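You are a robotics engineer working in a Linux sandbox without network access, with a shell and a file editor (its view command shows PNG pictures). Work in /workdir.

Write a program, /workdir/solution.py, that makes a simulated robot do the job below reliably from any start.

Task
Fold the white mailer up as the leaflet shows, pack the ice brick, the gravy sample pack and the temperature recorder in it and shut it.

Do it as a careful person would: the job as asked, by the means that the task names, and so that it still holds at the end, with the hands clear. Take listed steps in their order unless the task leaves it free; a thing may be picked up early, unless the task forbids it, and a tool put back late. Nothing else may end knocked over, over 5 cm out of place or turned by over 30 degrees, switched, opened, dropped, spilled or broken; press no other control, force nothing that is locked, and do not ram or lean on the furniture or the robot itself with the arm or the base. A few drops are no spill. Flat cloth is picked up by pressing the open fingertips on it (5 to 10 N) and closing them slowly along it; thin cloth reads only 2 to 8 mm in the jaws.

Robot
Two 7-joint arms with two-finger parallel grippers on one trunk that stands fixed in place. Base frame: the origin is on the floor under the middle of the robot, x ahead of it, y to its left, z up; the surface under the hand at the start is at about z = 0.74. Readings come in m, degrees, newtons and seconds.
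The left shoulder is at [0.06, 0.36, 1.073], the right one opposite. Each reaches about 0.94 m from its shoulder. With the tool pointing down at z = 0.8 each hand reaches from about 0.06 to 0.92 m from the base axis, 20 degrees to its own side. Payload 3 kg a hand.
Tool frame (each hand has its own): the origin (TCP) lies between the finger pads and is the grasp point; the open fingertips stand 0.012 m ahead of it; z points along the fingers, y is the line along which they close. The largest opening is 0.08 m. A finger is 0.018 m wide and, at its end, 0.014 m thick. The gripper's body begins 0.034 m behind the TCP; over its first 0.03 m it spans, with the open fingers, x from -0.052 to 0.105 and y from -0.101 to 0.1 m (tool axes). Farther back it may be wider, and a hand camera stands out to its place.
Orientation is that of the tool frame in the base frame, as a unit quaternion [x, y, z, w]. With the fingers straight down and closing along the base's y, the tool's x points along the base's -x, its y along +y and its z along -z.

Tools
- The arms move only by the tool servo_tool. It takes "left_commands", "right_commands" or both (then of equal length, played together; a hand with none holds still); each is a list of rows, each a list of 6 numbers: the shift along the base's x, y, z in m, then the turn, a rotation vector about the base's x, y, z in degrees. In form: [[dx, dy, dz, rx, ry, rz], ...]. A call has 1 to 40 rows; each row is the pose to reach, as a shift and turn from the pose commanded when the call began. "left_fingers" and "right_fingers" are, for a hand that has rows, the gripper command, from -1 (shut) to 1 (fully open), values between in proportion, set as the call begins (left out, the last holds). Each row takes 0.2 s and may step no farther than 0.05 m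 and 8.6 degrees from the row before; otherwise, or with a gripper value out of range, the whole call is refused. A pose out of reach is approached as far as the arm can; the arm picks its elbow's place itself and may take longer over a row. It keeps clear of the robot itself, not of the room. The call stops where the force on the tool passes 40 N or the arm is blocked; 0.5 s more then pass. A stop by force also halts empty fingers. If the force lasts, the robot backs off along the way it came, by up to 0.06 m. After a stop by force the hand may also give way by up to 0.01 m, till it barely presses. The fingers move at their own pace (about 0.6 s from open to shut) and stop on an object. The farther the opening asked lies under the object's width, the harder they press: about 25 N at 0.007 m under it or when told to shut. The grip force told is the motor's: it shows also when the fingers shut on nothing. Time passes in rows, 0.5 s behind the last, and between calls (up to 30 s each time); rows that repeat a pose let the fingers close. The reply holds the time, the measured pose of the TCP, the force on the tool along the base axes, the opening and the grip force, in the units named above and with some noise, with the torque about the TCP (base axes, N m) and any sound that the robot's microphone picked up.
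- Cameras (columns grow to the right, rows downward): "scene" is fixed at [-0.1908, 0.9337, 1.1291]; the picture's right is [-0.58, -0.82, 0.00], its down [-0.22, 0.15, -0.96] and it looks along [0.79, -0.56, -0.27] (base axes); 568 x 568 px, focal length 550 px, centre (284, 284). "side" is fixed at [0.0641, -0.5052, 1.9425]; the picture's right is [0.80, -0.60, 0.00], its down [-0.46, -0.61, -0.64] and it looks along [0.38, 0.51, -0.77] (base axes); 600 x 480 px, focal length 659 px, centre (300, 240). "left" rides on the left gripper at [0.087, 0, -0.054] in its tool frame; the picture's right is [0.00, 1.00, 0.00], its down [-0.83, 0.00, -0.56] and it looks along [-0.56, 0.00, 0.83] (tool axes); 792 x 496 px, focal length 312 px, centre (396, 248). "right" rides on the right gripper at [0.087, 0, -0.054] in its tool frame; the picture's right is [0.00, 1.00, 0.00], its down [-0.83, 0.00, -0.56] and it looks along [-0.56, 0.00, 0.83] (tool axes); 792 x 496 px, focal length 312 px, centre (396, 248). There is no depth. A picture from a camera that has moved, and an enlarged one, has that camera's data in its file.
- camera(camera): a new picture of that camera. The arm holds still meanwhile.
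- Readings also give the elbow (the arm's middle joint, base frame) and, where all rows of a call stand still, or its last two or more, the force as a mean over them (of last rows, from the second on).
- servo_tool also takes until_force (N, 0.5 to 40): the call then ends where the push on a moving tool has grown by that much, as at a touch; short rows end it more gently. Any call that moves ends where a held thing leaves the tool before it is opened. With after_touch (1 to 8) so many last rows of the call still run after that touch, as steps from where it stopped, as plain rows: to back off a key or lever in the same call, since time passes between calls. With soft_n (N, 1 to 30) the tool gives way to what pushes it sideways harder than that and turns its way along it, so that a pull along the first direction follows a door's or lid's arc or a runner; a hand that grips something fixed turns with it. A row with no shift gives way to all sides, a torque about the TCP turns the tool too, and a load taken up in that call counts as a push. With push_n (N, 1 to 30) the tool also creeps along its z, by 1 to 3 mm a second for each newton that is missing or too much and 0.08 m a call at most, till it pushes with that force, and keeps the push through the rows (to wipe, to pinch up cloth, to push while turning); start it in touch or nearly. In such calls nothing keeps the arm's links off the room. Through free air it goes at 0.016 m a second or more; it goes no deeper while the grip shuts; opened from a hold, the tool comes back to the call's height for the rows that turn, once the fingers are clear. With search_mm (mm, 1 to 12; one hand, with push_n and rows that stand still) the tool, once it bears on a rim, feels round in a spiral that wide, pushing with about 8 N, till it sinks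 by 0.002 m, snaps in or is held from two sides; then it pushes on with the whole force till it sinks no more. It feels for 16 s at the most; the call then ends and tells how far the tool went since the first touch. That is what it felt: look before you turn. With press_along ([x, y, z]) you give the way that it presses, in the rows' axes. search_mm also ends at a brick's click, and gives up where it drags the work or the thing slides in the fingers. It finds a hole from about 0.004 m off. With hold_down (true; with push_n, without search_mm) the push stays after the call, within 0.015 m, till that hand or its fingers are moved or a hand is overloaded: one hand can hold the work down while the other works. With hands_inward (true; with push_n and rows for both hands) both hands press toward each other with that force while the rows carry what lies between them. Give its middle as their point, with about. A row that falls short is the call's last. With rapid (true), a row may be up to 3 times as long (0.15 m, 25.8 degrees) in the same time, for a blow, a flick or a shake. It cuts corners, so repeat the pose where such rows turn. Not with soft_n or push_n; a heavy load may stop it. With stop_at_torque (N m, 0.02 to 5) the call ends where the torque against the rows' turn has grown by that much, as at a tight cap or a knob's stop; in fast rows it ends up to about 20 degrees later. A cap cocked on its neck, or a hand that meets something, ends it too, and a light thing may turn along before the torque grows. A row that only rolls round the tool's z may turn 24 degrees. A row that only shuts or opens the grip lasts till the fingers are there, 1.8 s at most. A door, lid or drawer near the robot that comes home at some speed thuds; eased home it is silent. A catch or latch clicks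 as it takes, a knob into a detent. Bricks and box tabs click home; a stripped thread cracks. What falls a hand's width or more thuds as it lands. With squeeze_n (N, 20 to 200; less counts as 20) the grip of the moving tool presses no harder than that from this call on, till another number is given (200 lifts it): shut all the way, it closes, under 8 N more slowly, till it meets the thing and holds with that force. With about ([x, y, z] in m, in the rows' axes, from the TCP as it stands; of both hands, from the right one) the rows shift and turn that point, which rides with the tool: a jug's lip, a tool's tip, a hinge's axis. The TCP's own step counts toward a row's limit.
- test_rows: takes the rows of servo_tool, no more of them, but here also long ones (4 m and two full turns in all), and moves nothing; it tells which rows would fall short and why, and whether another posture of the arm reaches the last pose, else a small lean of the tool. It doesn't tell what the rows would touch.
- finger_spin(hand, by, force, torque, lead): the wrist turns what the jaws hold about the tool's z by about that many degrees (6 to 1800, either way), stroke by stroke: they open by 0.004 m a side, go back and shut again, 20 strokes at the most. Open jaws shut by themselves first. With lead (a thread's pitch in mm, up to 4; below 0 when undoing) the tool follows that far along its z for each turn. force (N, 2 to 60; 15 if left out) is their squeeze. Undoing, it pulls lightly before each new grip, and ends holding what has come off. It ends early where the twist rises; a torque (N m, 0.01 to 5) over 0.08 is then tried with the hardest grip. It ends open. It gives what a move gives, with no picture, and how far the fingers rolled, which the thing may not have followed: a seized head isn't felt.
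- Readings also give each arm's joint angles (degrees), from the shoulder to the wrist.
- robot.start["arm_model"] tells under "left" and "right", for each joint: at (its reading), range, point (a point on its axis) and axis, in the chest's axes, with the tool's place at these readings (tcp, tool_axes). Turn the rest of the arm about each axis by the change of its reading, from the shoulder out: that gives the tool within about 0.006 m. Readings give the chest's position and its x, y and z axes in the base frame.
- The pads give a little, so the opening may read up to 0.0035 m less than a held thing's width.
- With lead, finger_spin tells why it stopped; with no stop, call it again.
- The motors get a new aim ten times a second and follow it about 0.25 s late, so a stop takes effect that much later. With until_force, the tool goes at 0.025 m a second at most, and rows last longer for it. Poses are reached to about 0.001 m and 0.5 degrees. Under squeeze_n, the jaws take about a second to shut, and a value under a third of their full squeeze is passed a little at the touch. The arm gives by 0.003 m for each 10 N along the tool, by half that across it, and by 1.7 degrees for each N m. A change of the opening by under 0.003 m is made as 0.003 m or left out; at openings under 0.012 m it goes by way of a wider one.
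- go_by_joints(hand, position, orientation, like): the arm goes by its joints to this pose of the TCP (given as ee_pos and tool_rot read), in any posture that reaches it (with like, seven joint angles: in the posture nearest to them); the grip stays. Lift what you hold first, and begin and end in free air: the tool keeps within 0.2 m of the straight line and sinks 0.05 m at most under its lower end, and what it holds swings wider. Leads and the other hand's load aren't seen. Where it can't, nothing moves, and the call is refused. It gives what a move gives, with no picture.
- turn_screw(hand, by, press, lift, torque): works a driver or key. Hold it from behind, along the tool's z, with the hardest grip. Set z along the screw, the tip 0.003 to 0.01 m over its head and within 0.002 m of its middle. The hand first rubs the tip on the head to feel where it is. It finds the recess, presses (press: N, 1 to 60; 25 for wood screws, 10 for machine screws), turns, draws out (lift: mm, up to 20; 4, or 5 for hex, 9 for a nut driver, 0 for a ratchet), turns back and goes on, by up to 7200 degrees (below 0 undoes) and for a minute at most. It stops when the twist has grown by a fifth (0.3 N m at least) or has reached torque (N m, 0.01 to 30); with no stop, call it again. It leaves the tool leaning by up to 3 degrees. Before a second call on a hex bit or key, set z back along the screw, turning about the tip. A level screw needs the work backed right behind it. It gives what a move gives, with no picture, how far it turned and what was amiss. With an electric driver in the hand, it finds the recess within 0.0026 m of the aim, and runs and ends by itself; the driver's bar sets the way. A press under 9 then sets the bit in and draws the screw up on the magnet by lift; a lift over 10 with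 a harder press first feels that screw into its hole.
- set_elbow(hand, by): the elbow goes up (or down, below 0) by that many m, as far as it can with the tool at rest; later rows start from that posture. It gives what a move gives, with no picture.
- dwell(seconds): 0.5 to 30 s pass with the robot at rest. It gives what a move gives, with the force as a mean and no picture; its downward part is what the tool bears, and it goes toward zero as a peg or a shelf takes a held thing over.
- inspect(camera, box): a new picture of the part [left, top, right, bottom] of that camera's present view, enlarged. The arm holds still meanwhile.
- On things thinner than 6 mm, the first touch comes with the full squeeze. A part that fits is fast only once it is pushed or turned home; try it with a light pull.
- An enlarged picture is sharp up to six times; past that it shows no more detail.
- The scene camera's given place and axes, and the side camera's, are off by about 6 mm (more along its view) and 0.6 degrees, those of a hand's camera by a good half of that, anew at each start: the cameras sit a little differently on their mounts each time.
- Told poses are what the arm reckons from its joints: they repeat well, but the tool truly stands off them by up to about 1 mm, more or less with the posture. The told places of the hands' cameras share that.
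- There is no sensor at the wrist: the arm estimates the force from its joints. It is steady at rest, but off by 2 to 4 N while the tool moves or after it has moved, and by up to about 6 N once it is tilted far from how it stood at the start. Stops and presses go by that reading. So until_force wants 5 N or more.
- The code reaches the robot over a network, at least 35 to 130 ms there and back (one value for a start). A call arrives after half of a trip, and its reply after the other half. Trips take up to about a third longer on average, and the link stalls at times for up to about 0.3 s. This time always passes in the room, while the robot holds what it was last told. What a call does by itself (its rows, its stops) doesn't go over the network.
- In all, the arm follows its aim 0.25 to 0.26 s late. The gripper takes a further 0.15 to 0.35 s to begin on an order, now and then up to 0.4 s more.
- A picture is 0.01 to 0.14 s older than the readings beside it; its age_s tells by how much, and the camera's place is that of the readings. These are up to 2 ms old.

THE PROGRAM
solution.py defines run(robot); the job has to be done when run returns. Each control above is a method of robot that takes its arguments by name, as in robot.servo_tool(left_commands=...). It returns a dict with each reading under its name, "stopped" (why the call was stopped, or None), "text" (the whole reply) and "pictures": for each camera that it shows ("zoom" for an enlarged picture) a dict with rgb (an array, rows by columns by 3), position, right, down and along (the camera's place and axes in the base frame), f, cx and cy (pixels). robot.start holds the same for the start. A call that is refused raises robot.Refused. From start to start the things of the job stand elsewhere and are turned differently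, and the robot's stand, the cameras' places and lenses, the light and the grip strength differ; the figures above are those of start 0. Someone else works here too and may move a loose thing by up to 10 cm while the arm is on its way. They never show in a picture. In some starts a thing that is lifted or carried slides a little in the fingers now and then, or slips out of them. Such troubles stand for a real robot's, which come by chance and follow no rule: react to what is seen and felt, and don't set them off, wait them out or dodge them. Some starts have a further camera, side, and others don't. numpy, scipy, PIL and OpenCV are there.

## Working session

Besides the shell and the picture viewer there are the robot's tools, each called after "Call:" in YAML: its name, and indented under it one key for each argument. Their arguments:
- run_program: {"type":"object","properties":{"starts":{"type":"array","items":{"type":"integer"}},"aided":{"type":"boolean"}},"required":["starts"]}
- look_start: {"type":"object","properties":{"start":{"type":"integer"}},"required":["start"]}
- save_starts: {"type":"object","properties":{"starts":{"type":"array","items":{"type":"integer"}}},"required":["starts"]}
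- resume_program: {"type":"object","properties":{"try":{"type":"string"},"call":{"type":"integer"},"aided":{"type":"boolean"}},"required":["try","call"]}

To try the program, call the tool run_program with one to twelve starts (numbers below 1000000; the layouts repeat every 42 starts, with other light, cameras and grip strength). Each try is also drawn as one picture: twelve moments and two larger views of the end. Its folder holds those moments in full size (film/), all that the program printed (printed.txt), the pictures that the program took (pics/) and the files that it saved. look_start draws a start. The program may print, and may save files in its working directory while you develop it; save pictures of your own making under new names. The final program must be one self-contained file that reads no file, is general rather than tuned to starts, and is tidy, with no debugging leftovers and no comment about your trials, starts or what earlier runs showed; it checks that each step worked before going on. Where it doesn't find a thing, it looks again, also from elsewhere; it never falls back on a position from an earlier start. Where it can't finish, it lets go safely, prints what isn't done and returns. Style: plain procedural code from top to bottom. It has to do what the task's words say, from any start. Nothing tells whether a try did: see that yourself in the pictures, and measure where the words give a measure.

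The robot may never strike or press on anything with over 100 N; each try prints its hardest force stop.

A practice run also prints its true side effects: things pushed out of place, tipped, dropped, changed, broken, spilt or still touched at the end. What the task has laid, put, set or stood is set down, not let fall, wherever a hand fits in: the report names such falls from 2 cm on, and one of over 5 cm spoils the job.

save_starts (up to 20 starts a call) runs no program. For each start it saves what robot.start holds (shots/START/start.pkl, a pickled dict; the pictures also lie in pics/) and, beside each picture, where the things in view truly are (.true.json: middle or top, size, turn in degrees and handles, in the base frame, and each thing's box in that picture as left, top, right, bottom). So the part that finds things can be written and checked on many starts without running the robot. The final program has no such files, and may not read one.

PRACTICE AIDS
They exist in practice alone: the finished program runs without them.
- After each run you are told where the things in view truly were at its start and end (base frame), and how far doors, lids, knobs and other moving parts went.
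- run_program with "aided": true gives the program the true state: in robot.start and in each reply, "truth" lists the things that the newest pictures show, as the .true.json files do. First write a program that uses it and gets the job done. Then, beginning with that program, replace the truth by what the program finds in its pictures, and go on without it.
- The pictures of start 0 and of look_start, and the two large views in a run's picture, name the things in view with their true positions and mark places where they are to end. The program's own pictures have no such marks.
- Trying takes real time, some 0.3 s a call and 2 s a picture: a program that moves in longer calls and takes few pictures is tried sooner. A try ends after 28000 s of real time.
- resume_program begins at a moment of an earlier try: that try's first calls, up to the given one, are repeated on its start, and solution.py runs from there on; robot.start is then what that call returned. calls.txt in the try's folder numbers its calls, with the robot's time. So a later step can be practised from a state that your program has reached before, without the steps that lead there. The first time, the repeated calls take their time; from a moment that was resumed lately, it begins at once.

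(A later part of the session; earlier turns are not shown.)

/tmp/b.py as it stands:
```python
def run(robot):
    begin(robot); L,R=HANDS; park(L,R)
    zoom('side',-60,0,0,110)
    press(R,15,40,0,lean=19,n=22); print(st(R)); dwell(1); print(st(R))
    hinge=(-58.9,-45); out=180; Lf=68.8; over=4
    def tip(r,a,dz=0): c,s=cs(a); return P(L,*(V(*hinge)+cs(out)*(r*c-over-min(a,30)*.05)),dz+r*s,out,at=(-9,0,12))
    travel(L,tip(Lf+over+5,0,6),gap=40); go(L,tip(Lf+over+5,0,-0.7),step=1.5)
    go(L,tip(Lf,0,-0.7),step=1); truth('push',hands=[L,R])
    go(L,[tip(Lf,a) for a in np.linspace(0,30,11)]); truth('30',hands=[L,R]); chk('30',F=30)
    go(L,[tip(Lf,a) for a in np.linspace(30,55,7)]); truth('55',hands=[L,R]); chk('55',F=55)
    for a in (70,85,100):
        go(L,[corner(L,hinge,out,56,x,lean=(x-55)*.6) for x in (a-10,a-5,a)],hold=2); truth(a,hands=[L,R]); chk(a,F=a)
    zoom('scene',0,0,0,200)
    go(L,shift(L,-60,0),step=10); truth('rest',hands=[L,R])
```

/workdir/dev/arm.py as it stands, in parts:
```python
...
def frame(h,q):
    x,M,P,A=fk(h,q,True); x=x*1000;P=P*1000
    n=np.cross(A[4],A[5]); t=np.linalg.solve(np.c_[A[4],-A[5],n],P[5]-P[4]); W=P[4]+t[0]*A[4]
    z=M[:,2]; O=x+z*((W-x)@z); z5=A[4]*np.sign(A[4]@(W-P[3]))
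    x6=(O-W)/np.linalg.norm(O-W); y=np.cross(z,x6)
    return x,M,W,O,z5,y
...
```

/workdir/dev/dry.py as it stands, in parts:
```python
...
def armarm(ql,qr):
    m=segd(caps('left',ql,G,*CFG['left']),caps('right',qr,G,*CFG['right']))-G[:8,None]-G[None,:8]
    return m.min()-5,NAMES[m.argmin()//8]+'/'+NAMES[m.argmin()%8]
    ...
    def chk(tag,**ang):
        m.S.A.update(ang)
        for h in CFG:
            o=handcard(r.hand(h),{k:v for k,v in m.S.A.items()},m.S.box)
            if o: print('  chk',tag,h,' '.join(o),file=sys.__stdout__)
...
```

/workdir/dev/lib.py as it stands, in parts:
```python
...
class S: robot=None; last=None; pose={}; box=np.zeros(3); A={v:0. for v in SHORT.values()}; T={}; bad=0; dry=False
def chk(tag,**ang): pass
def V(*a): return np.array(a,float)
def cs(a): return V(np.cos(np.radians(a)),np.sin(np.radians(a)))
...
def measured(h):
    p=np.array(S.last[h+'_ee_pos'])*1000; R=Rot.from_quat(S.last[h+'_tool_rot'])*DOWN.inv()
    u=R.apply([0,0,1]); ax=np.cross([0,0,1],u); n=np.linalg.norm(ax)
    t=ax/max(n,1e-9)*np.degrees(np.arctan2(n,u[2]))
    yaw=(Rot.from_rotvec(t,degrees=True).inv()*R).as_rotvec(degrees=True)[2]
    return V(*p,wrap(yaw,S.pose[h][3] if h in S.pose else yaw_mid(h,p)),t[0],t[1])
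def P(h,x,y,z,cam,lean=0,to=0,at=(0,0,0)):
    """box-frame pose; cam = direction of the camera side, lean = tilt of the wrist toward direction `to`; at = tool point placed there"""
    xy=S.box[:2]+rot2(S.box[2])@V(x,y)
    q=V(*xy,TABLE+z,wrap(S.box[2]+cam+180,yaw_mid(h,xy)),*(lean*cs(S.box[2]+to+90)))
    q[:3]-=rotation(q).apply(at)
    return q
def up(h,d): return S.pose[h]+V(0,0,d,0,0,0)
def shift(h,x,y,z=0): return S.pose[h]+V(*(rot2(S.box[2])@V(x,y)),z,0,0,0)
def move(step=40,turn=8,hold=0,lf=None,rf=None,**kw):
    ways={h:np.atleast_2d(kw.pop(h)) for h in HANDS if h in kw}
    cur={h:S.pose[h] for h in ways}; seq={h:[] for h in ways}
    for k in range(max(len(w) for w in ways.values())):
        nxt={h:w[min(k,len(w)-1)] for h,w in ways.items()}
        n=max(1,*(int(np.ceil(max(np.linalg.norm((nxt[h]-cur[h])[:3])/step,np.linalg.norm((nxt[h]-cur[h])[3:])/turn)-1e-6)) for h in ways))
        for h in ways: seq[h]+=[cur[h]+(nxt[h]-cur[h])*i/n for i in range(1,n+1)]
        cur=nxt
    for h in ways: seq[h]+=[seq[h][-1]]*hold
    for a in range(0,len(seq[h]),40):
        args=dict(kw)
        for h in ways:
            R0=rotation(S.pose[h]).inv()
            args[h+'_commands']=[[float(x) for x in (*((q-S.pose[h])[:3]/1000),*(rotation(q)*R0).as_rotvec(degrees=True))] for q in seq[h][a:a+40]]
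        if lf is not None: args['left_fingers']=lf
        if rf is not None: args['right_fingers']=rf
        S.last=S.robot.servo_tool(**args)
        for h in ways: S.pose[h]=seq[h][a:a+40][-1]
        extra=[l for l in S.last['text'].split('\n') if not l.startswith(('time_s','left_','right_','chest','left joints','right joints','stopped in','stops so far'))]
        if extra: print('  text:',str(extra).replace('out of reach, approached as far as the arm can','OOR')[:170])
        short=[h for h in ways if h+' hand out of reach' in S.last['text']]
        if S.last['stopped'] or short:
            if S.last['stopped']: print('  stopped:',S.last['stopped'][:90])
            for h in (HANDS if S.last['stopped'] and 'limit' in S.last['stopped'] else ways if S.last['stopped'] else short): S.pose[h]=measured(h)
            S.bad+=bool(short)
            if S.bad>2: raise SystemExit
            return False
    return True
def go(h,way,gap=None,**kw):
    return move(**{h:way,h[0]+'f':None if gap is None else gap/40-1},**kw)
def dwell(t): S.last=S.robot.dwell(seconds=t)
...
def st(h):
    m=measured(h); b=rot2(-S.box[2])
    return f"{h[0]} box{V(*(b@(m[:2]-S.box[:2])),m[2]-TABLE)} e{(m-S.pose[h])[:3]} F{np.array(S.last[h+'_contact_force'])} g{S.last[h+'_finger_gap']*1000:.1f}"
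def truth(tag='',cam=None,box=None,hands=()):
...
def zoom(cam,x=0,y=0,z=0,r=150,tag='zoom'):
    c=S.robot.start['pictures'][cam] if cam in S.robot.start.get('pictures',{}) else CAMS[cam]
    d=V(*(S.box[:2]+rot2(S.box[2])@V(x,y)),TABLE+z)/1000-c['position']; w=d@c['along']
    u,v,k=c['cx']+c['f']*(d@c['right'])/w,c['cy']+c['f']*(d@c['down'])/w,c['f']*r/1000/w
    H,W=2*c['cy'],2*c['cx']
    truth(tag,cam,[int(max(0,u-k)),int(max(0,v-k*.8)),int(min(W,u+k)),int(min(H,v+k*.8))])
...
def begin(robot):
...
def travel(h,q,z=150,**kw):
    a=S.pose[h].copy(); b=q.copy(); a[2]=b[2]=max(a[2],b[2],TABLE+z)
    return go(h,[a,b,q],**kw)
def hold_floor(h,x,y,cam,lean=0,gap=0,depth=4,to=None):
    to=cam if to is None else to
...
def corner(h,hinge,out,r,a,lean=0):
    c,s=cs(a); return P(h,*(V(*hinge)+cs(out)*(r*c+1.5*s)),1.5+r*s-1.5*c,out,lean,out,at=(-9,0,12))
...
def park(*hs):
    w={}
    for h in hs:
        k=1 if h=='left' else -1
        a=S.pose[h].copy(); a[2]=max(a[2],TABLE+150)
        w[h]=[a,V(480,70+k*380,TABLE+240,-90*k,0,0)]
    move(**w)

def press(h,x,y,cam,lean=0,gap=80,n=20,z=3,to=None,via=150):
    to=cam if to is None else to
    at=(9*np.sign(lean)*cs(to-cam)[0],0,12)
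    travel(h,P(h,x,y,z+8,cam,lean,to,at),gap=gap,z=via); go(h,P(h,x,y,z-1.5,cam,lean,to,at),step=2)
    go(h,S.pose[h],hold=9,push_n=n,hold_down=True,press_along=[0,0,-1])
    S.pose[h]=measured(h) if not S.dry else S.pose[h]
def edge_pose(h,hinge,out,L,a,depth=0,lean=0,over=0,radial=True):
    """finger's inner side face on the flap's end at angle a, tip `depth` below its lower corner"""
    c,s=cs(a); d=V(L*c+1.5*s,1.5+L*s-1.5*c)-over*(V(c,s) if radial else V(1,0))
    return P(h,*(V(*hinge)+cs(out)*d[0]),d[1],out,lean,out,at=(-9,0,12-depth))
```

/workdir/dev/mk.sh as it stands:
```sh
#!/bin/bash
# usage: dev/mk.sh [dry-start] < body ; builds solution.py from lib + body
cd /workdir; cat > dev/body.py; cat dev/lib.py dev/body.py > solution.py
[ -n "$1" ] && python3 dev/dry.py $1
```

Call:
run_program:
  starts: [7]
  aided: true

```text
start 7: the program ran to its end; ended at 65 s after 26 calls; force stops 0; side effects: sample box is still touched; picture: runs/029_start7/film.png
truly, at the start (base frame, m): white mailer middle [0.543, 0.179, 0.741], turned 172.0 degrees; ice brick middle [0.464, -0.238, 0.748], turned -20.0 degrees; white mailer inside top [0.543, 0.175, 0.743], turned 172.0 degrees; gravy sample pack middle [0.641, -0.199, 0.748], turned 37.0 degrees; temperature recorder middle [0.754, -0.03, 0.748], turned -61.0 degrees; white mailer front wall middle [0.555, 0.271, 0.741], turned to 0.0 degrees (shut 90.0, open 0.0); white mailer left front ear middle [0.676, 0.254, 0.741], turned to -0.0 degrees (shut 90.0, open 0.0); white mailer left outer wall middle [0.675, 0.161, 0.741], turned to -0.0 degrees (shut 90.0, open 0.0); white mailer left wall top middle [0.712, 0.156, 0.741], turned to 0.0 degrees (shut 90.0, open 0.0); white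 mailer back wall middle [0.531, 0.086, 0.741], turned to -0.0 degrees (shut 90.0, open 0.0); white mailer right front ear middle [0.435, 0.286, 0.741], turned to -0.0 degrees (shut 90.0, open 0.0); white mailer left back ear middle [0.651, 0.072, 0.741], turned to 0.0 degrees (shut 90.0, open 0.0); white mailer left inner wall middle [0.749, 0.152, 0.741], turned to 0.0 degrees (shut 90.0, open 0.0); white mailer right outer wall middle [0.411, 0.197, 0.741], turned to -0.0 degrees (shut 90.0, open 0.0); white mailer right wall top middle [0.374, 0.202, 0.741], turned to -0.0 degrees (shut 90.0, open 0.0); white mailer right back ear middle [0.411, 0.104, 0.741], turned to 0.0 degrees (shut 90.0, open 0.0)
truly, at the end (base frame, m): white mailer middle [0.545, 0.18, 0.741], turned 173.0 degrees; ice brick middle [0.464, -0.238, 0.748], turned -20.0 degrees; white mailer inside top [0.545, 0.176, 0.743], turned 173.0 degrees; gravy sample pack middle [0.641, -0.199, 0.748], turned 37.0 degrees; temperature recorder middle [0.754, -0.03, 0.748], turned -61.0 degrees; white mailer front wall middle [0.554, 0.252, 0.773], turned to 66.6 degrees (shut 90.0, open 0.0); white mailer back wall middle [0.533, 0.087, 0.741], turned to 0.0 degrees (shut 90.0, open 0.0); white mailer left outer wall middle [0.677, 0.163, 0.741], turned to 0.0 degrees (shut 90.0, open 0.0); white mailer right front ear middle [0.434, 0.267, 0.772], turned to 0.0 degrees (shut 90.0, open 0.0); white mailer left back ear middle [0.654, 0.073, 0.742], turned to 0.0 degrees (shut 90.0, open 0.0); white mailer left front ear middle [0.674, 0.236, 0.772], turned to 0.0 degrees (shut 90.0, open 0.0); white mailer left wall top middle [0.715, 0.159, 0.742], turned to -0.0 degrees (shut 90.0, open 0.0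); white mailer left inner wall middle [0.752, 0.154, 0.742], turned to -0.0 degrees (shut 90.0, open 0.0); white mailer right outer wall middle [0.413, 0.197, 0.741], turned to 0.0 degrees (shut 90.0, open 0.0); white mailer lid middle [0.522, -0.004, 0.742], turned to -0.0 degrees (shut 90.0, open 0.0); white mailer right back ear middle [0.413, 0.104, 0.742], turned to 0.0 degrees (shut 90.0, open 0.0)
truly, parts that move: white mailer front wall turns from 90 (shut) to 0 (open) degrees: 0 at the start, 0 to 114 on the way, 66.6 at the end; white mailer left front ear turns from 90 (shut) to 0 (open) degrees: -0 at the start, -0 to -0 on the way, 0 at the end; white mailer left outer wall turns from 90 (shut) to 0 (open) degrees: -0 at the start, -0 to -0 on the way, 0 at the end; white mailer left wall top turns from 90 (shut) to 0 (open) degrees: 0 at the start, 0 to 0 on the way, -0 at the end; white mailer back wall turns from 90 (shut) to 0 (open) degrees: -0 at the start, -0 to -0 on the way, 0 at the end; white mailer right front ear turns from 90 (shut) to 0 (open) degrees: -0 at the start, -0 to -0 on the way, 0 at the end; white mailer left back ear turns from 90 (shut) to 0 (open) degrees: 0 at the start, 0 to 0 on the way, 0 at the end; white mailer left inner wall turns from 90 (shut) to 0 (open) degrees: 0 at the start, 0 to 0 on the way, -0 at the end
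```

```bash
cd /workdir && cat $(ls -d runs/*|tail -1)/log.txt
```

```text
[begin]  M(543,179,1) th-98 tilt0
[zoom]  M(543,179,1) th-98 tilt0
r box[ 9.1 41.5 17. ] e[0. 0. 0.] F[-4.1 -4.1 27.9] g80.0
[push]  M(544,180,1) th-98 tilt0 l box[-136.4  -46.1   12.4] e[0.4 4.8 1.1] F[ 0.3 12.9  1.5] g40.0 r box[10.1 40.7 17. ] e[0.1 0.1 0. ] F[-3.8 -3.8 27.8] g80.0
[24]  M(544,180,1) th-97 tilt0 F=20 l box[-132.3  -44.    37.1] e[-0.7  4.  -0.2] F[ 0.6 12.3  1.6] g40.0
[dw]  M(545,180,1) th-97 tilt0 F=20 l box[-132.   -44.6   37.4] e[-0.4  3.8  0.1] F[ 0.  11.3  1.8] g40.0
[dw]  M(545,180,1) th-97 tilt0 F=20 l box[-132.   -44.6   37.4] e[-0.4  3.8  0.1] F[ 0.1 11.3  1.9] g40.0
[dw]  M(545,180,1) th-97 tilt0 F=20 l box[-131.9  -44.6   37.4] e[-0.4  3.7  0.1] F[ 0.1 11.2  2. ] g40.0
[rest]  M(545,180,1) th-97 tilt0 F=6 l box[-148.7  -44.1   37.4] e[-0.2  0.4  0.1] F[-1.9 -2.2  0.5] g40.0
[push]  M(545,180,1) th-97 tilt0 F=6 l box[-136.3  -45.1   14.5] e[0.2 2.9 1. ] F[-0.1  4.3  2.7] g40.0
[40]  M(545,180,1) th-97 tilt0 F=40 l box[-122.   -45.3   49.1] e[-0.   2.3  0.8] F[-1.2  6.8  0.3] g40.0
[70]  M(545,180,1) th-97 tilt0 F=70 l box[-92.8 -45.1  61.6] e[0.  1.3 0.7] F[0.8 3.6 0.5] g39.8
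[85]  M(545,180,1) th-97 tilt0 F=84 l box[-80.1 -45.2  63.8] e[-0.1  1.1  0.6] F[0.7 4.4 0.1] g40.0 r box[11.1 40.2 17.1] e[ 0.7 -0.1  0.1] F[-2.6 -3.7 27.6] g80.0
[100]  M(545,180,1) th-97 tilt0 F=99 l box[-65.5 -45.1  62.7] e[-0.   0.7  0.9] F[-1.8  5.2  1.3] g40.0 r box[11.1 40.2 17.1] e[ 0.7 -0.1  0.1] F[-2.6 -3.8 27.5] g80.0
[115]  M(545,180,1) th-97 tilt0 F=113 l box[-52.3 -45.2  58.1] e[-0.1  1.2  1.4] F[2.  4.1 2.1] g39.8 r box[11.1 40.3 17.1] e[ 0.8 -0.1  0.1] F[-2.7 -3.6 27.4] g80.0
[dw]  M(545,180,1) th-97 tilt0 F=114 l box[-51.8 -45.   57.8] e[0.  0.7 1.1] F[1.3 3.6 2.4] g40.0
[zoom]  M(545,180,1) th-97 tilt0 F=114
[100]  M(545,180,1) th-97 tilt0 F=99 l box[-65.3 -45.7  62.2] e[-0.6  0.6  0.4] F[0.2 2.6 2.4] g40.0
[85]  M(545,180,1) th-97 tilt0 F=85 l box[-79.3 -45.5  63.8] e[-0.5  0.4  0.6] F[-0.1  1.4 -0.2] g40.0
[70]  M(545,180,1) th-97 tilt0 F=70 l box[-93.1 -45.6  61.5] e[-0.5  0.5  0.8] F[-0.6  0.9 -0.9] g40.0
[rest]  M(545,180,1) th-97 tilt0 F=67 l box[-133.   -45.7   60.8] e[-0.6  0.4  0.1] F[-0.8  0.7  0.5] g40.0 r box[10.9 40.4 17.1] e[1.  0.1 0.1] F[-1.9 -3.  27.3] g80.0
```

```bash
cd /workdir
dev/mk.sh 7 <<'EOF' | grep -v "tip.*base"
def run(robot):
    begin(robot); L,R=HANDS
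    if S.dry:
        park(L,R); press(R,15,40,0,lean=19,n=28); travel(L,P(L,-133,-45,50,180,20,180),gap=40); S.A['F']=67
    zoom('side',0,0,0,250)
    T=lambda h,x,y,z,cam,lean=0: P(h,x,y,z,cam,lean,cam,at=(0,0,12))
    travel(L,T(L,-50,-140,35,180),gap=0,z=110); chk('a')
    for x in (-85,-100,-115): go(L,T(L,x,-140,35,180),step=4); truth(x,hands=[L])
    go(L,T(L,-50,-140,35,180),step=6); truth('back')
    go(L,T(L,-52,-75,80,180),step=10); go(L,T(L,-60,-75,52,180),step=10); chk('b')
    go(L,[P(L,-58.9-55*cs(a)[0],-75,3+55*cs(a)[1],180,at=(9,0,12)) for a in np.linspace(67,0,14)],hold=2); truth('flat',hands=[L])
    go(L,up(L,60),step=6,hold=2); truth('quick')
    go(L,up(L,-60),step=6); dwell(20); truth('flat'); go(L,up(L,60),step=6,hold=2); truth('20s')
    park(L,R); zoom('side',170,0,0,130)
    press(L,-5,-40,180,lean=19,n=28)
    hinge=(242.7,40); Lf=62.3
    E=lambda a,depth=0,lean=0,over=0,radial=True: edge_pose(R,hinge,0,Lf,a,depth,lean,over,radial)
    travel(R,E(0,-6,0,-6),gap=40); go(R,E(0,.7,0,-6),step=1.5)
    go(R,E(0,.7,0,3),step=1); truth('push',hands=[R])
    go(R,[E(a,.7+a*.02,0,3) for a in np.linspace(0,28,10)]); truth('28',hands=[R]); dwell(4); truth('dw')
    go(R,shift(R,20,0),step=3); truth('rest')
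    a0=S.A['tuck'] if not S.dry else 9; d0=Lf*np.sin(np.radians(a0))-1.5
    go(R,E(a0,d0,0,-6),step=3); go(R,E(a0,d0,0,1,False),step=1); truth('push',hands=[R])
    def curl(d):
        e=V(58.9,1.5)+69*cs(d)+114.8*cs(2*d)+62.3*cs(3*d+a0)
        return P(R,e[0]-2,40,e[1],0,min(60,d*4),0,at=(-9,0,12-d0-d*.3))
    for d in (6,12,18,24):
        go(R,[curl(x) for x in np.linspace(d-5,d,6)]); truth(d,hands=[R]); chk(d,B=d,lid=d,tuck=d+a0)
    C=lambda x,z,lean: P(R,x,40,z,0,lean,0,at=(-9,0,12))
    for x,z,lean in ((165,130,60),(135,100,60),(105,75,55),(80,58,50),(60,56,48),(45,54,40)):
        go(R,C(x,z,lean),step=10); truth((x,z),hands=[R])
    chk('end',B=104,lid=10,tuck=10)
    zoom('scene',0,0,50,250); zoom('side',170,0,0,130)
    go(R,C(200,70,48),step=10,hold=2); truth('rest')
EOF
```

```text
  chk 6 right tip1/tuck:-3 fin1/tuck:3 tip-1/tuck:-3
  chk 12 right tip1/tuck:-3 fin1/tuck:1 tip-1/tuck:-3 fin-1/tuck:3
  chk 18 right tip1/tuck:-6 fin1/tuck:-1 tip-1/tuck:-5 fin-1/tuck:1
  chk 24 right tip1/tuck:-7 fin1/tuck:-3 tip-1/tuck:-5 fin-1/tuck:-1
  chk end right tip1/B:-1 tip-1/B:-1
!! go(L,T(L,-52,-75,80,180),step=10); go(L,T(L,-60,-7 {'arm': (-1, 'pilot/j6 row 7/8')}
!! go(L,[P(L,-58.9-55*cs(a)[0],-75,3+55*cs(a)[1],180, {'arm': (-12, 'j6/j6 row 15/16')}
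!! go(L,up(L,60),step=6,hold=2); truth('quick') {'arm': (-10, 'j6/j6 row 0/12')}
!! go(L,up(L,-60),step=6); dwell(20); truth('flat');  {'arm': (-13, 'j6/j6 row 9/10')}
!! go(R,C(x,z,lean),step=10); truth((x,z),hands=[R]) {'arm': (-23, 'j6/j6 row 1/2')}
!! go(R,C(200,70,48),step=10,hold=2); truth('rest') {'arm': (-14, 'j6/j6 row 0/18')}
dry done 38 calls
```

```bash
cd /workdir && cp dev/body.py /tmp/b.py && sed -i 's/go(L,T(L,-52,-75,80,180),step=10); go(L,T(L,-60,-75,52,180),step=10)/go(L,T(L,-52,-85,80,180,15),step=10); go(L,T(L,-60,-85,52,180,15),step=10)/; s/-58.9-55\*cs(a)\[0\],-75,3+55\*cs(a)\[1\],180,at/-58.9-55*cs(a)[0],-85,3+55*cs(a)[1],180,15,180,at/; s/press(L,-5,-40/press(L,-15,-45/' /tmp/b.py && sed -i "s/go(R,C(x,z,lean),step=10); truth((x,z),hands=\[R\])/go(R,C(x,z,lean),step=10); truth((x,z),hands=[R]); S.dry and chk('q')/" /tmp/b.py && python3 - <<'EOF'
s=open('/workdir/dev/dry.py').read()
s=s.replace("        m.S.A.update(ang)\n","        m.S.A.update(ang)\n        if tag=='q': print(armarm(r.q['left'],r.q['right']),r.q['left'].round(),r.q['right'].round(),frame('left',r.q['left'])[2].round(),frame('right',r.q['right'])[2].round(),file=sys.__stdout__); return\n")
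open('/workdir/dev/dry.py','w').write(s)
EOF
dev/mk.sh 7 < /tmp/b.py | grep -v "  chk"
```

```text
(np.float64(142.1101087924803), 'j6/handL') [   8.   27.   12.  138.   49.   17. -127.] [ -39.   66.   72.  129.   35.   -2. -115.] [433. 223. 969.] [ 456. -153. 1004.]
(np.float64(132.96211943189653), 'j6/handL') [   8.   27.   12.  138.   49.   17. -127.] [ -32.   71.   69.  124.   34.   -5. -116.] [433. 223. 969.] [ 461. -122.  976.]
(np.float64(97.169575809489), 'j6/j6') [   8.   27.   12.  138.   49.   17. -127.] [ -23.   68.   64.  118.   35.   -5. -113.] [433. 223. 969.] [465. -83. 961.]
(np.float64(54.34627848990547), 'j6/j6') [   8.   27.   12.  138.   49.   17. -127.] [ -12.   63.   57.  113.   38.   -4. -108.] [433. 223. 969.] [467. -48. 953.]
(np.float64(28.612085783268952), 'j6/j6') [   8.   27.   12.  138.   49.   17. -127.] [  -6.   61.   53.  110.   39.   -2. -105.] [433. 223. 969.] [469. -26. 952.]
(np.float64(-9.295201675668082), 'j6/j6') [   8.   27.   12.  138.   49.   17. -127.] [  9.  52.  38. 106.  40.   4. -93.] [433. 223. 969.] [469.  -1. 959.]
!! go(L,T(L,-52,-85,80,180,15),step=10); go(L,T(L,-60 {'arm': (0, 'j6/j6 row 2/3')}
!! go(L,[P(L,-58.9-55*cs(a)[0],-85,3+55*cs(a)[1],180, {'arm': (5, 'j6/j6 row 15/16')}
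!! go(L,up(L,60),step=6,hold=2); truth('quick') {'arm': (7, 'j6/j6 row 0/12')}
!! go(L,up(L,-60),step=6); dwell(20); truth('flat');  {'arm': (5, 'j6/j6 row 9/10')}
!! go(R,C(x,z,lean),step=10); truth((x,z),hands=[R]); {'arm': (-9, 'j6/j6 row 1/2')}
!! go(R,C(200,70,48),step=10,hold=2); truth('rest') {'arm': (1, 'j6/j6 row 0/18')}
dry done 38 calls
```

```bash
cd /workdir && sed -i 's/,(45,54,40)):/,(50,55,48)):/' /tmp/b.py && dev/mk.sh < /tmp/b.py; tail -3 runs/029_start7/calls.txt | cut -c1-200
```

```text
24 61.0 s servo_tool
25 62.8 s servo_tool
26 64.7 s servo_tool
```

Call:
resume_program:
  try: "029_start7"
  call: 26
  aided: true

```text
start 7: the program ran to its end; ended at 166 s after 41 calls; force stops 1, the hardest at 40 N; side effects: sample box is still touched; picture: runs/030_start7/film.png
truly, at the start (base frame, m): white mailer middle [0.543, 0.179, 0.741], turned 172.0 degrees; ice brick middle [0.464, -0.238, 0.748], turned -20.0 degrees; white mailer inside top [0.543, 0.175, 0.743], turned 172.0 degrees; gravy sample pack middle [0.641, -0.199, 0.748], turned 37.0 degrees; temperature recorder middle [0.754, -0.03, 0.748], turned -61.0 degrees; white mailer front wall middle [0.555, 0.271, 0.741], turned to 0.0 degrees (shut 90.0, open 0.0); white mailer left front ear middle [0.676, 0.254, 0.741], turned to -0.0 degrees (shut 90.0, open 0.0); white mailer left outer wall middle [0.675, 0.161, 0.741], turned to -0.0 degrees (shut 90.0, open 0.0); white mailer left wall top middle [0.712, 0.156, 0.741], turned to 0.0 degrees (shut 90.0, open 0.0); white mailer back wall middle [0.531, 0.086, 0.741], turned to -0.0 degrees (shut 90.0, open 0.0); white mailer right front ear middle [0.435, 0.286, 0.741], turned to -0.0 degrees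 (shut 90.0, open 0.0); white mailer left back ear middle [0.651, 0.072, 0.741], turned to 0.0 degrees (shut 90.0, open 0.0); white mailer left inner wall middle [0.749, 0.152, 0.741], turned to 0.0 degrees (shut 90.0, open 0.0); white mailer right outer wall middle [0.411, 0.197, 0.741], turned to -0.0 degrees (shut 90.0, open 0.0); white mailer right wall top middle [0.374, 0.202, 0.741], turned to -0.0 degrees (shut 90.0, open 0.0); white mailer right back ear middle [0.411, 0.104, 0.741], turned to 0.0 degrees (shut 90.0, open 0.0)
truly, at the end (base frame, m): white mailer middle [0.547, 0.183, 0.741], turned 173.0 degrees; ice brick middle [0.464, -0.238, 0.748], turned -20.0 degrees; white mailer inside top [0.546, 0.179, 0.743], turned 173.0 degrees; gravy sample pack middle [0.641, -0.199, 0.748], turned 37.0 degrees; temperature recorder middle [0.754, -0.03, 0.748], turned -61.0 degrees; white mailer lid middle [0.523, -0.001, 0.742], turned to 0.1 degrees (shut 90.0, open 0.0); white mailer right outer wall middle [0.415, 0.2, 0.742], turned to 0.0 degrees (shut 90.0, open 0.0); white mailer front wall middle [0.558, 0.274, 0.751], turned to 16.5 degrees (shut 90.0, open 0.0); white mailer tuck flap middle [0.512, -0.088, 0.742], turned to -0.0 degrees (shut 90.0, open 0.0); white mailer left lid wing middle [0.635, -0.015, 0.742], turned to -0.0 degrees (shut 90.0, open 0.0); white mailer back wall middle [0.535, 0.09, 0.741], turned to -0.0 degrees (shut 90.0, open 0.0); white mailer right front ear middle [0.438, 0.288, 0.751], turned to 0.0 degrees (shut 90.0, open 0.0); white mailer right back ear middle [0.415, 0.107, 0.742], turned to 0.0 degrees (shut 90.0, open 0.0); white mailer right wall top middle [0.377, 0.205, 0.742], turned to -0.0 degrees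 (shut 90.0, open 0.0); white mailer left back ear middle [0.655, 0.076, 0.742], turned to 0.0 degrees (shut 90.0, open 0.0); white mailer right inner wall middle [0.34, 0.21, 0.742], turned to -0.0 degrees (shut 90.0, open 0.0)
truly, parts that move: white mailer front wall turns from 90 (shut) to 0 (open) degrees: 0 at the start, 0 to 114 on the way, 16.5 at the end; white mailer left front ear turns from 90 (shut) to 0 (open) degrees: -0 at the start, -0 to -0 on the way, 0 at the end; white mailer left outer wall turns from 90 (shut) to 0 (open) degrees: -0 at the start, -0 to -0 on the way, 0 at the end; white mailer left wall top turns from 90 (shut) to 0 (open) degrees: 0 at the start, 0 to 0 on the way, -0 at the end; white mailer back wall turns from 90 (shut) to 0 (open) degrees: -0 at the start, -0 to -0 on the way, -0 at the end; white mailer right front ear turns from 90 (shut) to 0 (open) degrees: -0 at the start, -4.9 to -0 on the way, 0 at the end; white mailer left back ear turns from 90 (shut) to 0 (open) degrees: 0 at the start, 0 to 0 on the way, 0 at the end; white mailer left inner wall turns from 90 (shut) to 0 (open) degrees: 0 at the start, 0 to 0 on the way, -0 at the end
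```

```bash
cd /workdir && cat $(ls -d runs/*|tail -1)/log.txt
```

```text
[begin]  M(545,180,1) th-97 tilt0 F=67
[zoom]  M(545,180,1) th-97 tilt0 F=67
[-85]  M(545,180,1) th-97 tilt0 RFe=-5 F=46 l box[ -84.8 -139.5   47.3] e[ 0.5 -0.2  0.3] F[-1.4 -1.2  0. ] g0.0
[-100]  M(545,180,1) th-97 tilt0 RFe=-3 F=36 l box[ -99.6 -139.4   47.3] e[ 0.6 -0.5  0.3] F[-1.2 -2.  -0.9] g0.0
[-115]  M(545,180,1) th-97 tilt0 RFe=-3 F=32 l box[-114.4 -139.9   46.8] e[ 0.  -0.6 -0.2] F[-2.1 -1.9  0.8] g0.0
[back]  M(545,181,1) th-97 tilt0 F=51
[flat]  M(545,181,1) th-97 tilt0 l box[-108.   -84.6   17.3] e[ 0.4 -0.4  0.4] F[-3.  -0.4  2.1] g0.0
[quick]  M(546,181,1) th-97 tilt0 F=20
[flat]  M(546,181,1) th-97 tilt0
[20s]  M(546,181,1) th-97 tilt0 F=16
[zoom]  M(545,180,1) th-97 tilt0 F=16
  stopped: stopped in row 12 (right hand): the force on the tool passed its limit at 40 N (the readin
[push]  M(546,181,1) th-97 tilt0 F=16 r box[314.1  39.6  12.3] e[ 0.2 -2.   1. ] F[ 0.3 -3.8  2.8] g39.8
[28]  M(547,183,1) th-97 tilt0 F=16 r box[308.3  39.3  38.5] e[-0.2 -1.4 -0.3] F[ 0.9  0.5 -1.4] g40.0
[dw]  M(547,183,1) th-97 tilt0 F=16
[rest]  M(547,183,1) th-97 tilt0 F=16
[push]  M(547,183,1) th-97 tilt0 F=16 r box[315.   40.3  13.1] e[ 0.  -2.1 -0.4] F[ 0.5 -0.5 -0.5] g40.0
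[6]  M(547,183,1) th-97 tilt0 F=16 r box[312.3  40.   58.8] e[-0.3 -2.2 -0.1] F[ 2.   2.9 -1. ] g40.0
[12]  M(547,183,1) th-97 tilt0 F=16 r box[294.8  40.4  98.3] e[ 0.2 -1.8 -0.8] F[ 3.   4.8 -0.3] g40.0
[18]  M(547,183,1) th-97 tilt0 F=16 r box[264.8  40.4 136.2] e[ 0.2 -1.3 -0.8] F[ 2.3  4.6 -0.3] g40.0
[24]  M(547,183,1) th-97 tilt0 F=16 r box[227.2  40.3 169.2] e[ 0.1 -1.3 -0.3] F[ 3.   5.1 -0.4] g40.0
[(165, 130)]  M(547,183,1) th-97 tilt0 F=16 r box[181.4  40.5 127.4] e[ 0.3 -1.6 -0.8] F[2.8 3.6 0.3] g40.0
[(135, 100)]  M(547,183,1) th-97 tilt0 F=16 r box[151.3  40.5  97.2] e[ 0.4 -1.5 -1. ] F[3.2 5.4 0.2] g40.0
[(105, 75)]  M(547,183,1) th-97 tilt0 F=16 r box[121.8  41.1  73.8] e[ 0.8 -1.9 -0.7] F[ 2.   3.7 -1.4] g40.0
[(80, 58)]  M(547,183,1) th-97 tilt0 F=16 r box[96.4 40.2 58.4] e[ 0.1 -1.5 -0.4] F[ 3.2  4.1 -0.8] g40.0
[(60, 56)]  M(547,183,1) th-97 tilt0 F=16 r box[76.6 39.9 56.9] e[-0.3 -1.6 -0.4] F[ 3.4  3.4 -1. ] g40.0
[(50, 55)]  M(547,183,1) th-97 tilt0 F=16 r box[66.8 40.4 55.5] e[ 0.2 -1.9 -0.8] F[ 2.9  2.7 -1.1] g40.0
[zoom]  M(547,183,1) th-97 tilt0 F=16
[zoom]  M(547,183,1) th-97 tilt0 F=16
[rest]  M(547,183,1) th-97 tilt0 F=16
```

```bash
cd /workdir
sed -n 38,52p runs/030_start7/calls.txt | tr '\n' ';'; tail -1 runs/030_start7/calls.txt; python3 - <<'EOF'
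s=open('/workdir/dev/lib.py').read()
s=s.replace("""    return go(h,[a,b,q],**kw)
""","""    c=q.copy(); c[2]=min(b[2],q[2]+25)
    return go(h,[a,b,c]+[c+(q-c)*t for t in (.4,.7,.9,1)],**kw)
""")
s=s.replace("print('  stopped:',S.last['stopped'][:90])","print('  stopped:',S.last['stopped'][:75],'of',len(seq[h]),*(st(k) for k in HANDS))")
open('/workdir/dev/lib.py','w').write(s)
b=open('/tmp/b.py').read().split('\n')
i=[k for k,l in enumerate(b) if "zoom('side',170,0,0,130)" in l][0]
open('/tmp/b2.py','w').write('\n'.join(b[:2]+["    zoom('side',170,0,0,130); go(R,P(R,340,40,100,0)); go(L,up(L,20),step=5)"]+b[i+1:]))
EOF
dev/mk.sh < /tmp/b2.py
```

```text
38 86.0 s servo_tool;39 88.6 s servo_tool;40 109.1 s dwell;41 112.1 s servo_tool;42 116.9 s servo_tool;43 116.9 s inspect;44 121.0 s servo_tool;45 122.5 s servo_tool;46 125.0 s servo_tool;47 128.6 s servo_tool;48 129.5 s servo_tool;49 131.9 s servo_tool;50 135.2 s servo_tool;51 139.7 s dwell;52 141.7 s servo_tool;67 165.6 s servo_tool
```

Call:
resume_program:
  try: "030_start7"
  call: 67
  aided: true

```text
start 7: the program ran to its end; ended at 217 s after 29 calls; force stops 2, the hardest at 40 N; side effects: sample box lid is still touched; sample box flap is still touched; picture: runs/031_start7/film.png
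truly, at the start (base frame, m): white mailer middle [0.543, 0.179, 0.741], turned 172.0 degrees; ice brick middle [0.464, -0.238, 0.748], turned -20.0 degrees; white mailer inside top [0.543, 0.175, 0.743], turned 172.0 degrees; gravy sample pack middle [0.641, -0.199, 0.748], turned 37.0 degrees; temperature recorder middle [0.754, -0.03, 0.748], turned -61.0 degrees; white mailer front wall middle [0.555, 0.271, 0.741], turned to 0.0 degrees (shut 90.0, open 0.0); white mailer left front ear middle [0.676, 0.254, 0.741], turned to -0.0 degrees (shut 90.0, open 0.0); white mailer left outer wall middle [0.675, 0.161, 0.741], turned to -0.0 degrees (shut 90.0, open 0.0); white mailer left wall top middle [0.712, 0.156, 0.741], turned to 0.0 degrees (shut 90.0, open 0.0); white mailer back wall middle [0.531, 0.086, 0.741], turned to -0.0 degrees (shut 90.0, open 0.0); white mailer right front ear middle [0.435, 0.286, 0.741], turned to -0.0 degrees (shut 90.0, open 0.0); white mailer left back ear middle [0.651, 0.072, 0.741], turned to 0.0 degrees (shut 90.0, open 0.0); white mailer left inner wall middle [0.749, 0.152, 0.741], turned to 0.0 degrees (shut 90.0, open 0.0); white mailer right outer wall middle [0.411, 0.197, 0.741], turned to -0.0 degrees (shut 90.0, open 0.0); white mailer right wall top middle [0.374, 0.202, 0.741], turned to -0.0 degrees (shut 90.0, open 0.0); white mailer right back ear middle [0.411, 0.104, 0.741], turned to 0.0 degrees (shut 90.0, open 0.0)
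truly, at the end (base frame, m): white mailer middle [0.539, 0.338, 0.744], turned 180.0 degrees; ice brick middle [0.464, -0.238, 0.748], turned -20.0 degrees; white mailer inside top [0.539, 0.334, 0.746], turned 180.0 degrees; gravy sample pack middle [0.641, -0.199, 0.748], turned 37.0 degrees; temperature recorder middle [0.754, -0.03, 0.748], turned -61.0 degrees; white mailer back wall middle [0.539, 0.245, 0.742], turned to -0.9 degrees (shut 90.0, open 0.0); white mailer tuck flap middle [0.538, 0.087, 0.794], turned to 57.3 degrees (shut 90.0, open 0.0); white mailer lid middle [0.539, 0.154, 0.753], turned to 13.4 degrees (shut 90.0, open 0.0); white mailer right lid wing middle [0.426, 0.154, 0.753], turned to 0.0 degrees (shut 90.0, open 0.0); white mailer left lid wing middle [0.651, 0.153, 0.753], turned to -0.0 degrees (shut 90.0, open 0.0); white mailer right back ear middle [0.418, 0.247, 0.743], turned to 0.4 degrees (shut 90.0, open 0.0); white mailer left back ear middle [0.66, 0.246, 0.743], turned to 0.4 degrees (shut 90.0, open 0.0); white mailer right outer wall middle [0.406, 0.339, 0.744], turned to 0.0 degrees (shut 90.0, open 0.0); white mailer right wall top middle [0.368, 0.339, 0.744], turned to -0.0 degrees (shut 90.0, open 0.0); white mailer left outer wall middle [0.672, 0.338, 0.744], turned to -0.5 degrees (shut 90.0, open 0.0); white mailer right inner wall middle [0.331, 0.339, 0.744], turned to -0.0 degrees (shut 90.0, open 0.0)
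truly, parts that move: white mailer front wall turns from 90 (shut) to 0 (open) degrees: 0 at the start, 0 to 66.6 on the way, 19.4 at the end; white mailer left front ear turns from 90 (shut) to 0 (open) degrees: -0 at the start, -0 to -0 on the way, 0 at the end; white mailer left outer wall turns from 90 (shut) to 0 (open) degrees: -0 at the start, -0.5 to -0 on the way, -0.5 at the end; white mailer left wall top turns from 90 (shut) to 0 (open) degrees: 0 at the start, 0 to 0 on the way, 0 at the end; white mailer back wall turns from 90 (shut) to 0 (open) degrees: -0 at the start, -0.9 to 10 on the way, -0.9 at the end; white mailer right front ear turns from 90 (shut) to 0 (open) degrees: -0 at the start, -4.9 to -0 on the way, -0 at the end; white mailer left back ear turns from 90 (shut) to 0 (open) degrees: 0 at the start, 0 to 0.4 on the way, 0.4 at the end; white mailer left inner wall turns from 90 (shut) to 0 (open) degrees: 0 at the start, 0 to 0 on the way, -0 at the end
```

```bash
cd /workdir && cat $(ls -d runs/*|tail -1)/log.txt
```

```text
[begin]  M(547,183,1) th-97 tilt0 F=16
[zoom]  M(547,183,1) th-97 tilt0 F=16
[push]  M(547,183,1) th-97 tilt0 F=16 r box[314.1  40.   12.2] e[-0.4 -3.   0.9] F[-1.1 -7.   2.5] g40.0
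[28]  M(548,184,1) th-97 tilt0 F=16 B=2 lid=5 r box[311.7  40.7  38.4] e[ 0.8 -5.9 -0.4] F[  2.3 -13.6   0.2] g40.0
[dw]  M(548,185,1) th-97 tilt0 F=16 B=2 lid=5
[rest]  M(548,185,1) th-97 tilt0 F=16
[push]  M(548,185,1) th-97 tilt0 F=16 r box[314.5  40.1  14. ] e[-0.1 -1.4  0.5] F[ 0.7 -3.3 -1.1] g40.0
[6]  M(548,185,1) th-97 tilt0 tuck=4 F=16 B=5 lid=9 r box[312.   40.4  60.8] e[ 0.1 -2.9  1.9] F[ 2.  -5.3 -0.8] g40.0
[12]  M(548,185,1) th-97 tilt0 tuck=10 F=16 B=8 lid=19 r box[294.7  41.2 101.1] e[ 0.8 -3.4  1.8] F[ 2.9 -2.8  0.7] g40.0
[18]  M(548,185,1) th-97 tilt0 tuck=8 F=16 B=8 lid=36 r box[263.8  41.4 138.8] e[ 1.1 -2.5  1.7] F[2.4 1.  0.6] g40.0
[24]  M(548,185,1) th-97 tilt0 tuck=7 F=16 B=10 lid=50 r box[224.6  40.4 170.6] e[ 0.3 -0.8  1.4] F[3.9 2.9 0.6] g39.8
[(165, 130)]  M(548,185,1) th-97 tilt0 tuck=92 F=16 lid=45 r box[181.2  40.1 129.6] e[-0.1 -1.3  1.4] F[4.3 2.2 2.3] g39.5
[(135, 100)]  M(548,185,1) th-97 tilt0 lid=25 tuck=64 F=16 r box[150.4  40.9  99.1] e[ 0.9 -0.7  0.9] F[ 3.4  4.9 -0.2] g40.0
[(105, 75)]  M(549,190,1) th-96 tilt0 lid=23 F=17 tuck=77 r box[136.4  43.9  78.5] e[  5.3 -11.2   4. ] F[  3.4 -16.4   8.1] g40.0
  stopped: stopped in row 3 (left hand): the force on the tool passed its limit at 40  of 4 l box[-11.8 -45.   17.4] e[2.5 8.  0.3] F[-0.9 -0.6  0.9] g80.0 r box[129.4  46.4  75.5] e[  2.7 -34.9  16.7] F[2.3 2.8 0.2] g40.0
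[(80, 58)]  M(549,205,2) th-95 tilt0 lid=22 tuck=70 F=17 r box[145.1  45.4  75.5] e[0. 0. 0.] F[2.3 2.8 0.2] g40.0
[(60, 56)]  M(539,268,2) th-91 tilt0 lid=16 tuck=84 F=19 r box[142.2  46.4  57.2] e[ 0.6 -1.9 -0.1] F[3.7 1.6 1. ] g40.0
[(50, 55)]  M(539,336,2) th-90 tilt0 lid=15 tuck=86 r box[141.2  41.4  53.8] e[ 2.5 -7.6 -2.5] F[  3.  -13.5  -2.8] g39.8
[zoom]  M(539,336,2) th-90 tilt0 lid=15 tuck=86
[zoom]  M(539,336,2) th-90 tilt0 lid=16 tuck=86
[rest]  M(539,338,4) th-90 tilt1 tuck=57 lid=13 F=19
```

```bash
cd /workdir
cat >> dev/lib.py <<'EOF'
def raise_flap(h,name,hinge,out,L,top,gap=40,wait=0,leanmax=40):
    E=lambda a,depth=0,lean=0,over=0,radial=True: edge_pose(h,hinge,out,L,a,depth,lean,over,radial)
    travel(h,E(0,-5,0,-7),gap=gap); go(h,E(0,.7,0,-7),step=1.2)
    go(h,E(0,.7,0,4),step=1.5)
    go(h,[E(a,.7+a*.02,0,4) for a in np.linspace(0,26,10)],hold=5); truth(' s1',hands=[h])
    go(h,E(26,.7,0,-20),step=4); truth(' rest')
    a0=6 if S.dry else S.A[name]; d0=L*np.sin(np.radians(a0))-1.5
    go(h,[E(a0,d0-4,0,-9),E(a0,d0,0,-6)],step=3)
    go(h,[E(a0,d0,0,x,False) for x in np.linspace(-5,3,6)]+[E(a,d0,(a-a0)*.4,3,False) for a in np.linspace(a0,40,10)]+[E(a,d0+(13-d0)*(a-40)/30,(a-a0)*.4,3*(70-a)/30,False) for a in np.linspace(40,70,8)[1:]])
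    C=lambda a: corner(h,hinge,out,L-13,a,lean=min(leanmax,25+(a-70)*.3))
    go(h,[C(a) for a in np.arange(75,top+1,5)],hold=2); chk('top',**{name:top})
    if wait: dwell(wait)
    truth(' top',hands=[h])
    go(h,[C(a) for a in np.arange(top,max(60,top*.45),-10)]); go(h,S.pose[h]+V(*(25*cs(S.box[2]+out)),10,0,0,0),step=15); truth(' rest')
EOF
dev/mk.sh 13 <<'EOF' | grep -v "tip.*base"
def run(robot):
    begin(robot); L,R=HANDS; park(L,R)
    zoom('side',0,0,0,220)
    press(R,20,-50,0,lean=10,n=28)
    raise_flap(L,'F',(-58.9,65),180,68.8,110,gap=20,wait=6)
    def G(phi,f,r=50,dz=0):
        e=V(58.9,1.5)+118*cs(180-phi); d=180-phi-f; e=e+r*cs(d)
        return P(L,e[0],70,e[1]+dz,90,90-d,0)
    a=65
    go(L,up(L,40),gap=50); go(L,G(0,a,95),step=25); go(L,G(0,a),step=8); chk('pre',F=a); go(L,S.pose[L],gap=0,hold=4); truth('pinch',hands=[L])
    go(R,up(R,20),step=5); press(R,190,-60,0,lean=0,n=28,gap=40,via=60)
    f=lambda p: 65-55*min(1,p/100)
    for p in (30,60,90,115):
        go(L,[G(x,f(x)) for x in np.linspace(p-25,p,6)],step=15,hold=2); truth(p,hands=[L,R])
    dwell(8); zoom('scene',60,0,60,250); zoom('side',0,0,0,220)
    go(L,[G(x,f(x)) for x in np.linspace(110,65,10)],step=15); truth('back',hands=[L,R])
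    go(R,up(R,15),step=5); park(R)
    go(L,[G(x,f(x)) for x in np.linspace(60,0,13)],step=15); truth('down',hands=[L])
    go(L,S.pose[L],gap=50,hold=3); go(L,G(0,a,95),step=15); zoom('side',0,0,0,220)
    press(L,0,210,90,lean=12,n=30)
    C=lambda a: corner(R,(58.9,50),0,55,a,lean=max(5,min(50,138-a)))
    q=C(55); travel(R,q+V(40,0,0,0,0,0),gap=0,z=330); chk('pre',B=65,F=50)
    for a in (80,100,120,135,150):
        go(R,[C(x) for x in np.linspace(a-15,a,5)],step=8,hold=2); truth(a,hands=[R,L]); chk(a,B=a)
    dwell(15); zoom('scene',0,0,60,250); zoom('side',0,0,0,220)
    go(R,[C(x) for x in np.linspace(145,70,16)],step=15,hold=2); truth('rest',hands=[R])
EOF
```

```text
  chk top left tip1/F:0 tip-1/F:0
  chk pre left tip1/Li:-1 tip-1/Li:-1
  chk 80 left tip1/Li:-1 tip-1/Li:-1
  chk 80 right tip1/B:0 tip-1/B:0 aux/lid:3
  chk 100 left tip1/Li:-1 tip-1/Li:-1
  chk 100 right tip1/B:0 tip-1/B:0
  chk 120 left tip1/Li:-1 tip-1/Li:-1
  chk 120 right tip1/B:0 tip-1/B:0
  chk 135 left tip1/Li:-1 tip-1/Li:-1
  chk 135 right tip1/B:0 tip-1/B:0
  chk 150 left tip1/Li:-1 tip-1/Li:-1
  chk 150 right tip1/B:0 tip-1/B:0
!! raise_flap(L,'F',(-58.9,65),180,68.8,110,gap=20,wa {'left reach': (-47, 'row 0 [ 68.  26. -47. 165.  -3. -30.  31.]')}
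!! go(L,up(L,40),gap=50); go(L,G(0,a,95),step=25); go {'left reach': (-9, 'row 3 [ 39.  23. -22. 167.  -0. -30. -70.]'), 'hand': (3, 'body/body2 row 5/6')}
!! go(R,up(R,20),step=5); press(R,190,-60,0,lean=0,n= {'hand': (-2, 'body2/body row 0/11'), 'right reach': (-12, 'row 4 [  38.   87.    0.   22.   -0.   71. -141.]')}
!! go(L,[G(x,f(x)) for x in np.linspace(p-25,p,6)],st {'arm': (11, 'j6/l7 row 6/8')}
!! go(R,up(R,15),step=5); park(R) {'right reach': (-11, 'row 0 [  38.   87.    0.   22.   -0.   71. -141.]')}
!! go(L,[G(x,f(x)) for x in np.linspace(60,0,13)],ste {'left reach': (-9, 'row 12 [ 39.  23. -22. 167.  -0. -30. -70.]')}
!! go(L,S.pose[L],gap=50,hold=3); go(L,G(0,a,95),step {'left reach': (-9, 'row 3 [ 39.  23. -22. 167.  -0. -30. -70.]')}
!! q=C(55); travel(R,q+V(40,0,0,0,0,0),gap=0,z=330);  {'right reach': (-167, 'row 18 [  26.   68.   38.   28.    1.  112. -120.]'), 'right table': (0, 'cam')}
!! go(R,[C(x) for x in np.linspace(a-15,a,5)],step=8, {'right reach': (-153, 'row 0 [  29.   84.   31.   28.   -0.   98. -133.]'), 'right table': (1, 'cam'), 'arm': (-17, 'j6/l7 row 6/7')}
!! go(R,[C(x) for x in np.linspace(145,70,16)],step=1 {'arm': (-16, 'j6/l7 row 0/18'), 'right reach': (-122, 'row 17 [  34.   88.   33.   18.   -0.  103. -132.]'), 'right table': (7, 'cam')}
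dry done 42 calls
```

```bash
cd /workdir
dev/mk.sh 13 <<'EOF' | grep -v "tip.*base"
def lever(h,a,gap,d,Y,cam=90,Lf=68.8,out=0):
    """outer pad on F's end at angle a (d above the tip), inner finger's heel on the floor"""
    c,s=cs(a); x=-58.9-Lf*c-1.5*s-out; z=1.5+Lf*s-1.5*c
    w=gap+14; t=np.degrees(np.arcsin(np.clip((z-3)/np.hypot(w,d),-1,1))-np.arctan2(d,w))
    k=np.sign(cam)
    return P(h,x,Y,z,cam,t,0,at=(0,-k*gap/2,12-d))
def run(robot):
    begin(robot); L,R=HANDS; park(R)
    zoom('side',0,0,0,220)
    PN=dict(push_n=22,press_along=[0,0,-1]); Y=-40
    def sync():
        if not S.dry: S.pose[L]=S.pose[L]+V(0,0,measured(L)[2]-S.pose[L][2],0,0,0)
    def stage(a0,steps,d,wait):
        q=lever(L,a0,80,d,Y,out=3); 
        if a0==0: q=P(L,-127.7-3+40,Y,3,90,.5,180,at=(0,0,12))
        travel(L,q+V(0,0,4,0,0,0),gap=80,z=70); go(L,q,step=1.5)
        go(L,q,hold=9,**PN); truth(' press',hands=[L]); print('   tilt',measured(L)[3:]-q[3:])
        a=a0
        for g,b in steps:
            go(L,S.pose[L],gap=g,hold=1,**PN)
            go(L,[lever(L,x,g,d,Y,out=-1) for x in np.linspace(a,b,max(2,int((b-a)/4)+1))[1:]],**PN); a=b
            truth(f'  g{g} a{b}',hands=[L]); chk('l',F=b)
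        dwell(wait); truth(' dw'); zoom('scene',-60,0,30,120)
        go(L,up(L,5)+V(0,0,0,0,0,0),gap=80,hold=2); go(L,up(L,50)); zoom('side',0,0,0,220)
    stage(0,[(73,13),(70,26)],0,4)
    a0=S.A['F'] if not S.dry else 7
    if a0<3: stage(0,[(70,26)],0,4); a0=S.A['F']
    d=68.8*np.sin(np.radians(a0))-3
    stage(a0,[(73,25),(69,42),(64,56)],d,6)
    a0=S.A['F'] if not S.dry else 30
    d=min(16,68.8*np.sin(np.radians(a0))-3)
    stage(a0,[(70,45),(62,60),(54,75),(44,90)],d,6)
EOF
```

```text
  chk l left body/base:-14 body2/base:-22 tip1/F:-5 tip-1/F:-1 fin-1/F:3 body2/B:-8
!! stage(a0,[(73,25),(69,42),(64,56)],d,6) {'left table': (2, 'body')}
!! stage(a0,[(70,45),(62,60),(54,75),(44,90)],d,6) {'left table': (-41, 'body')}
dry done 34 calls
```

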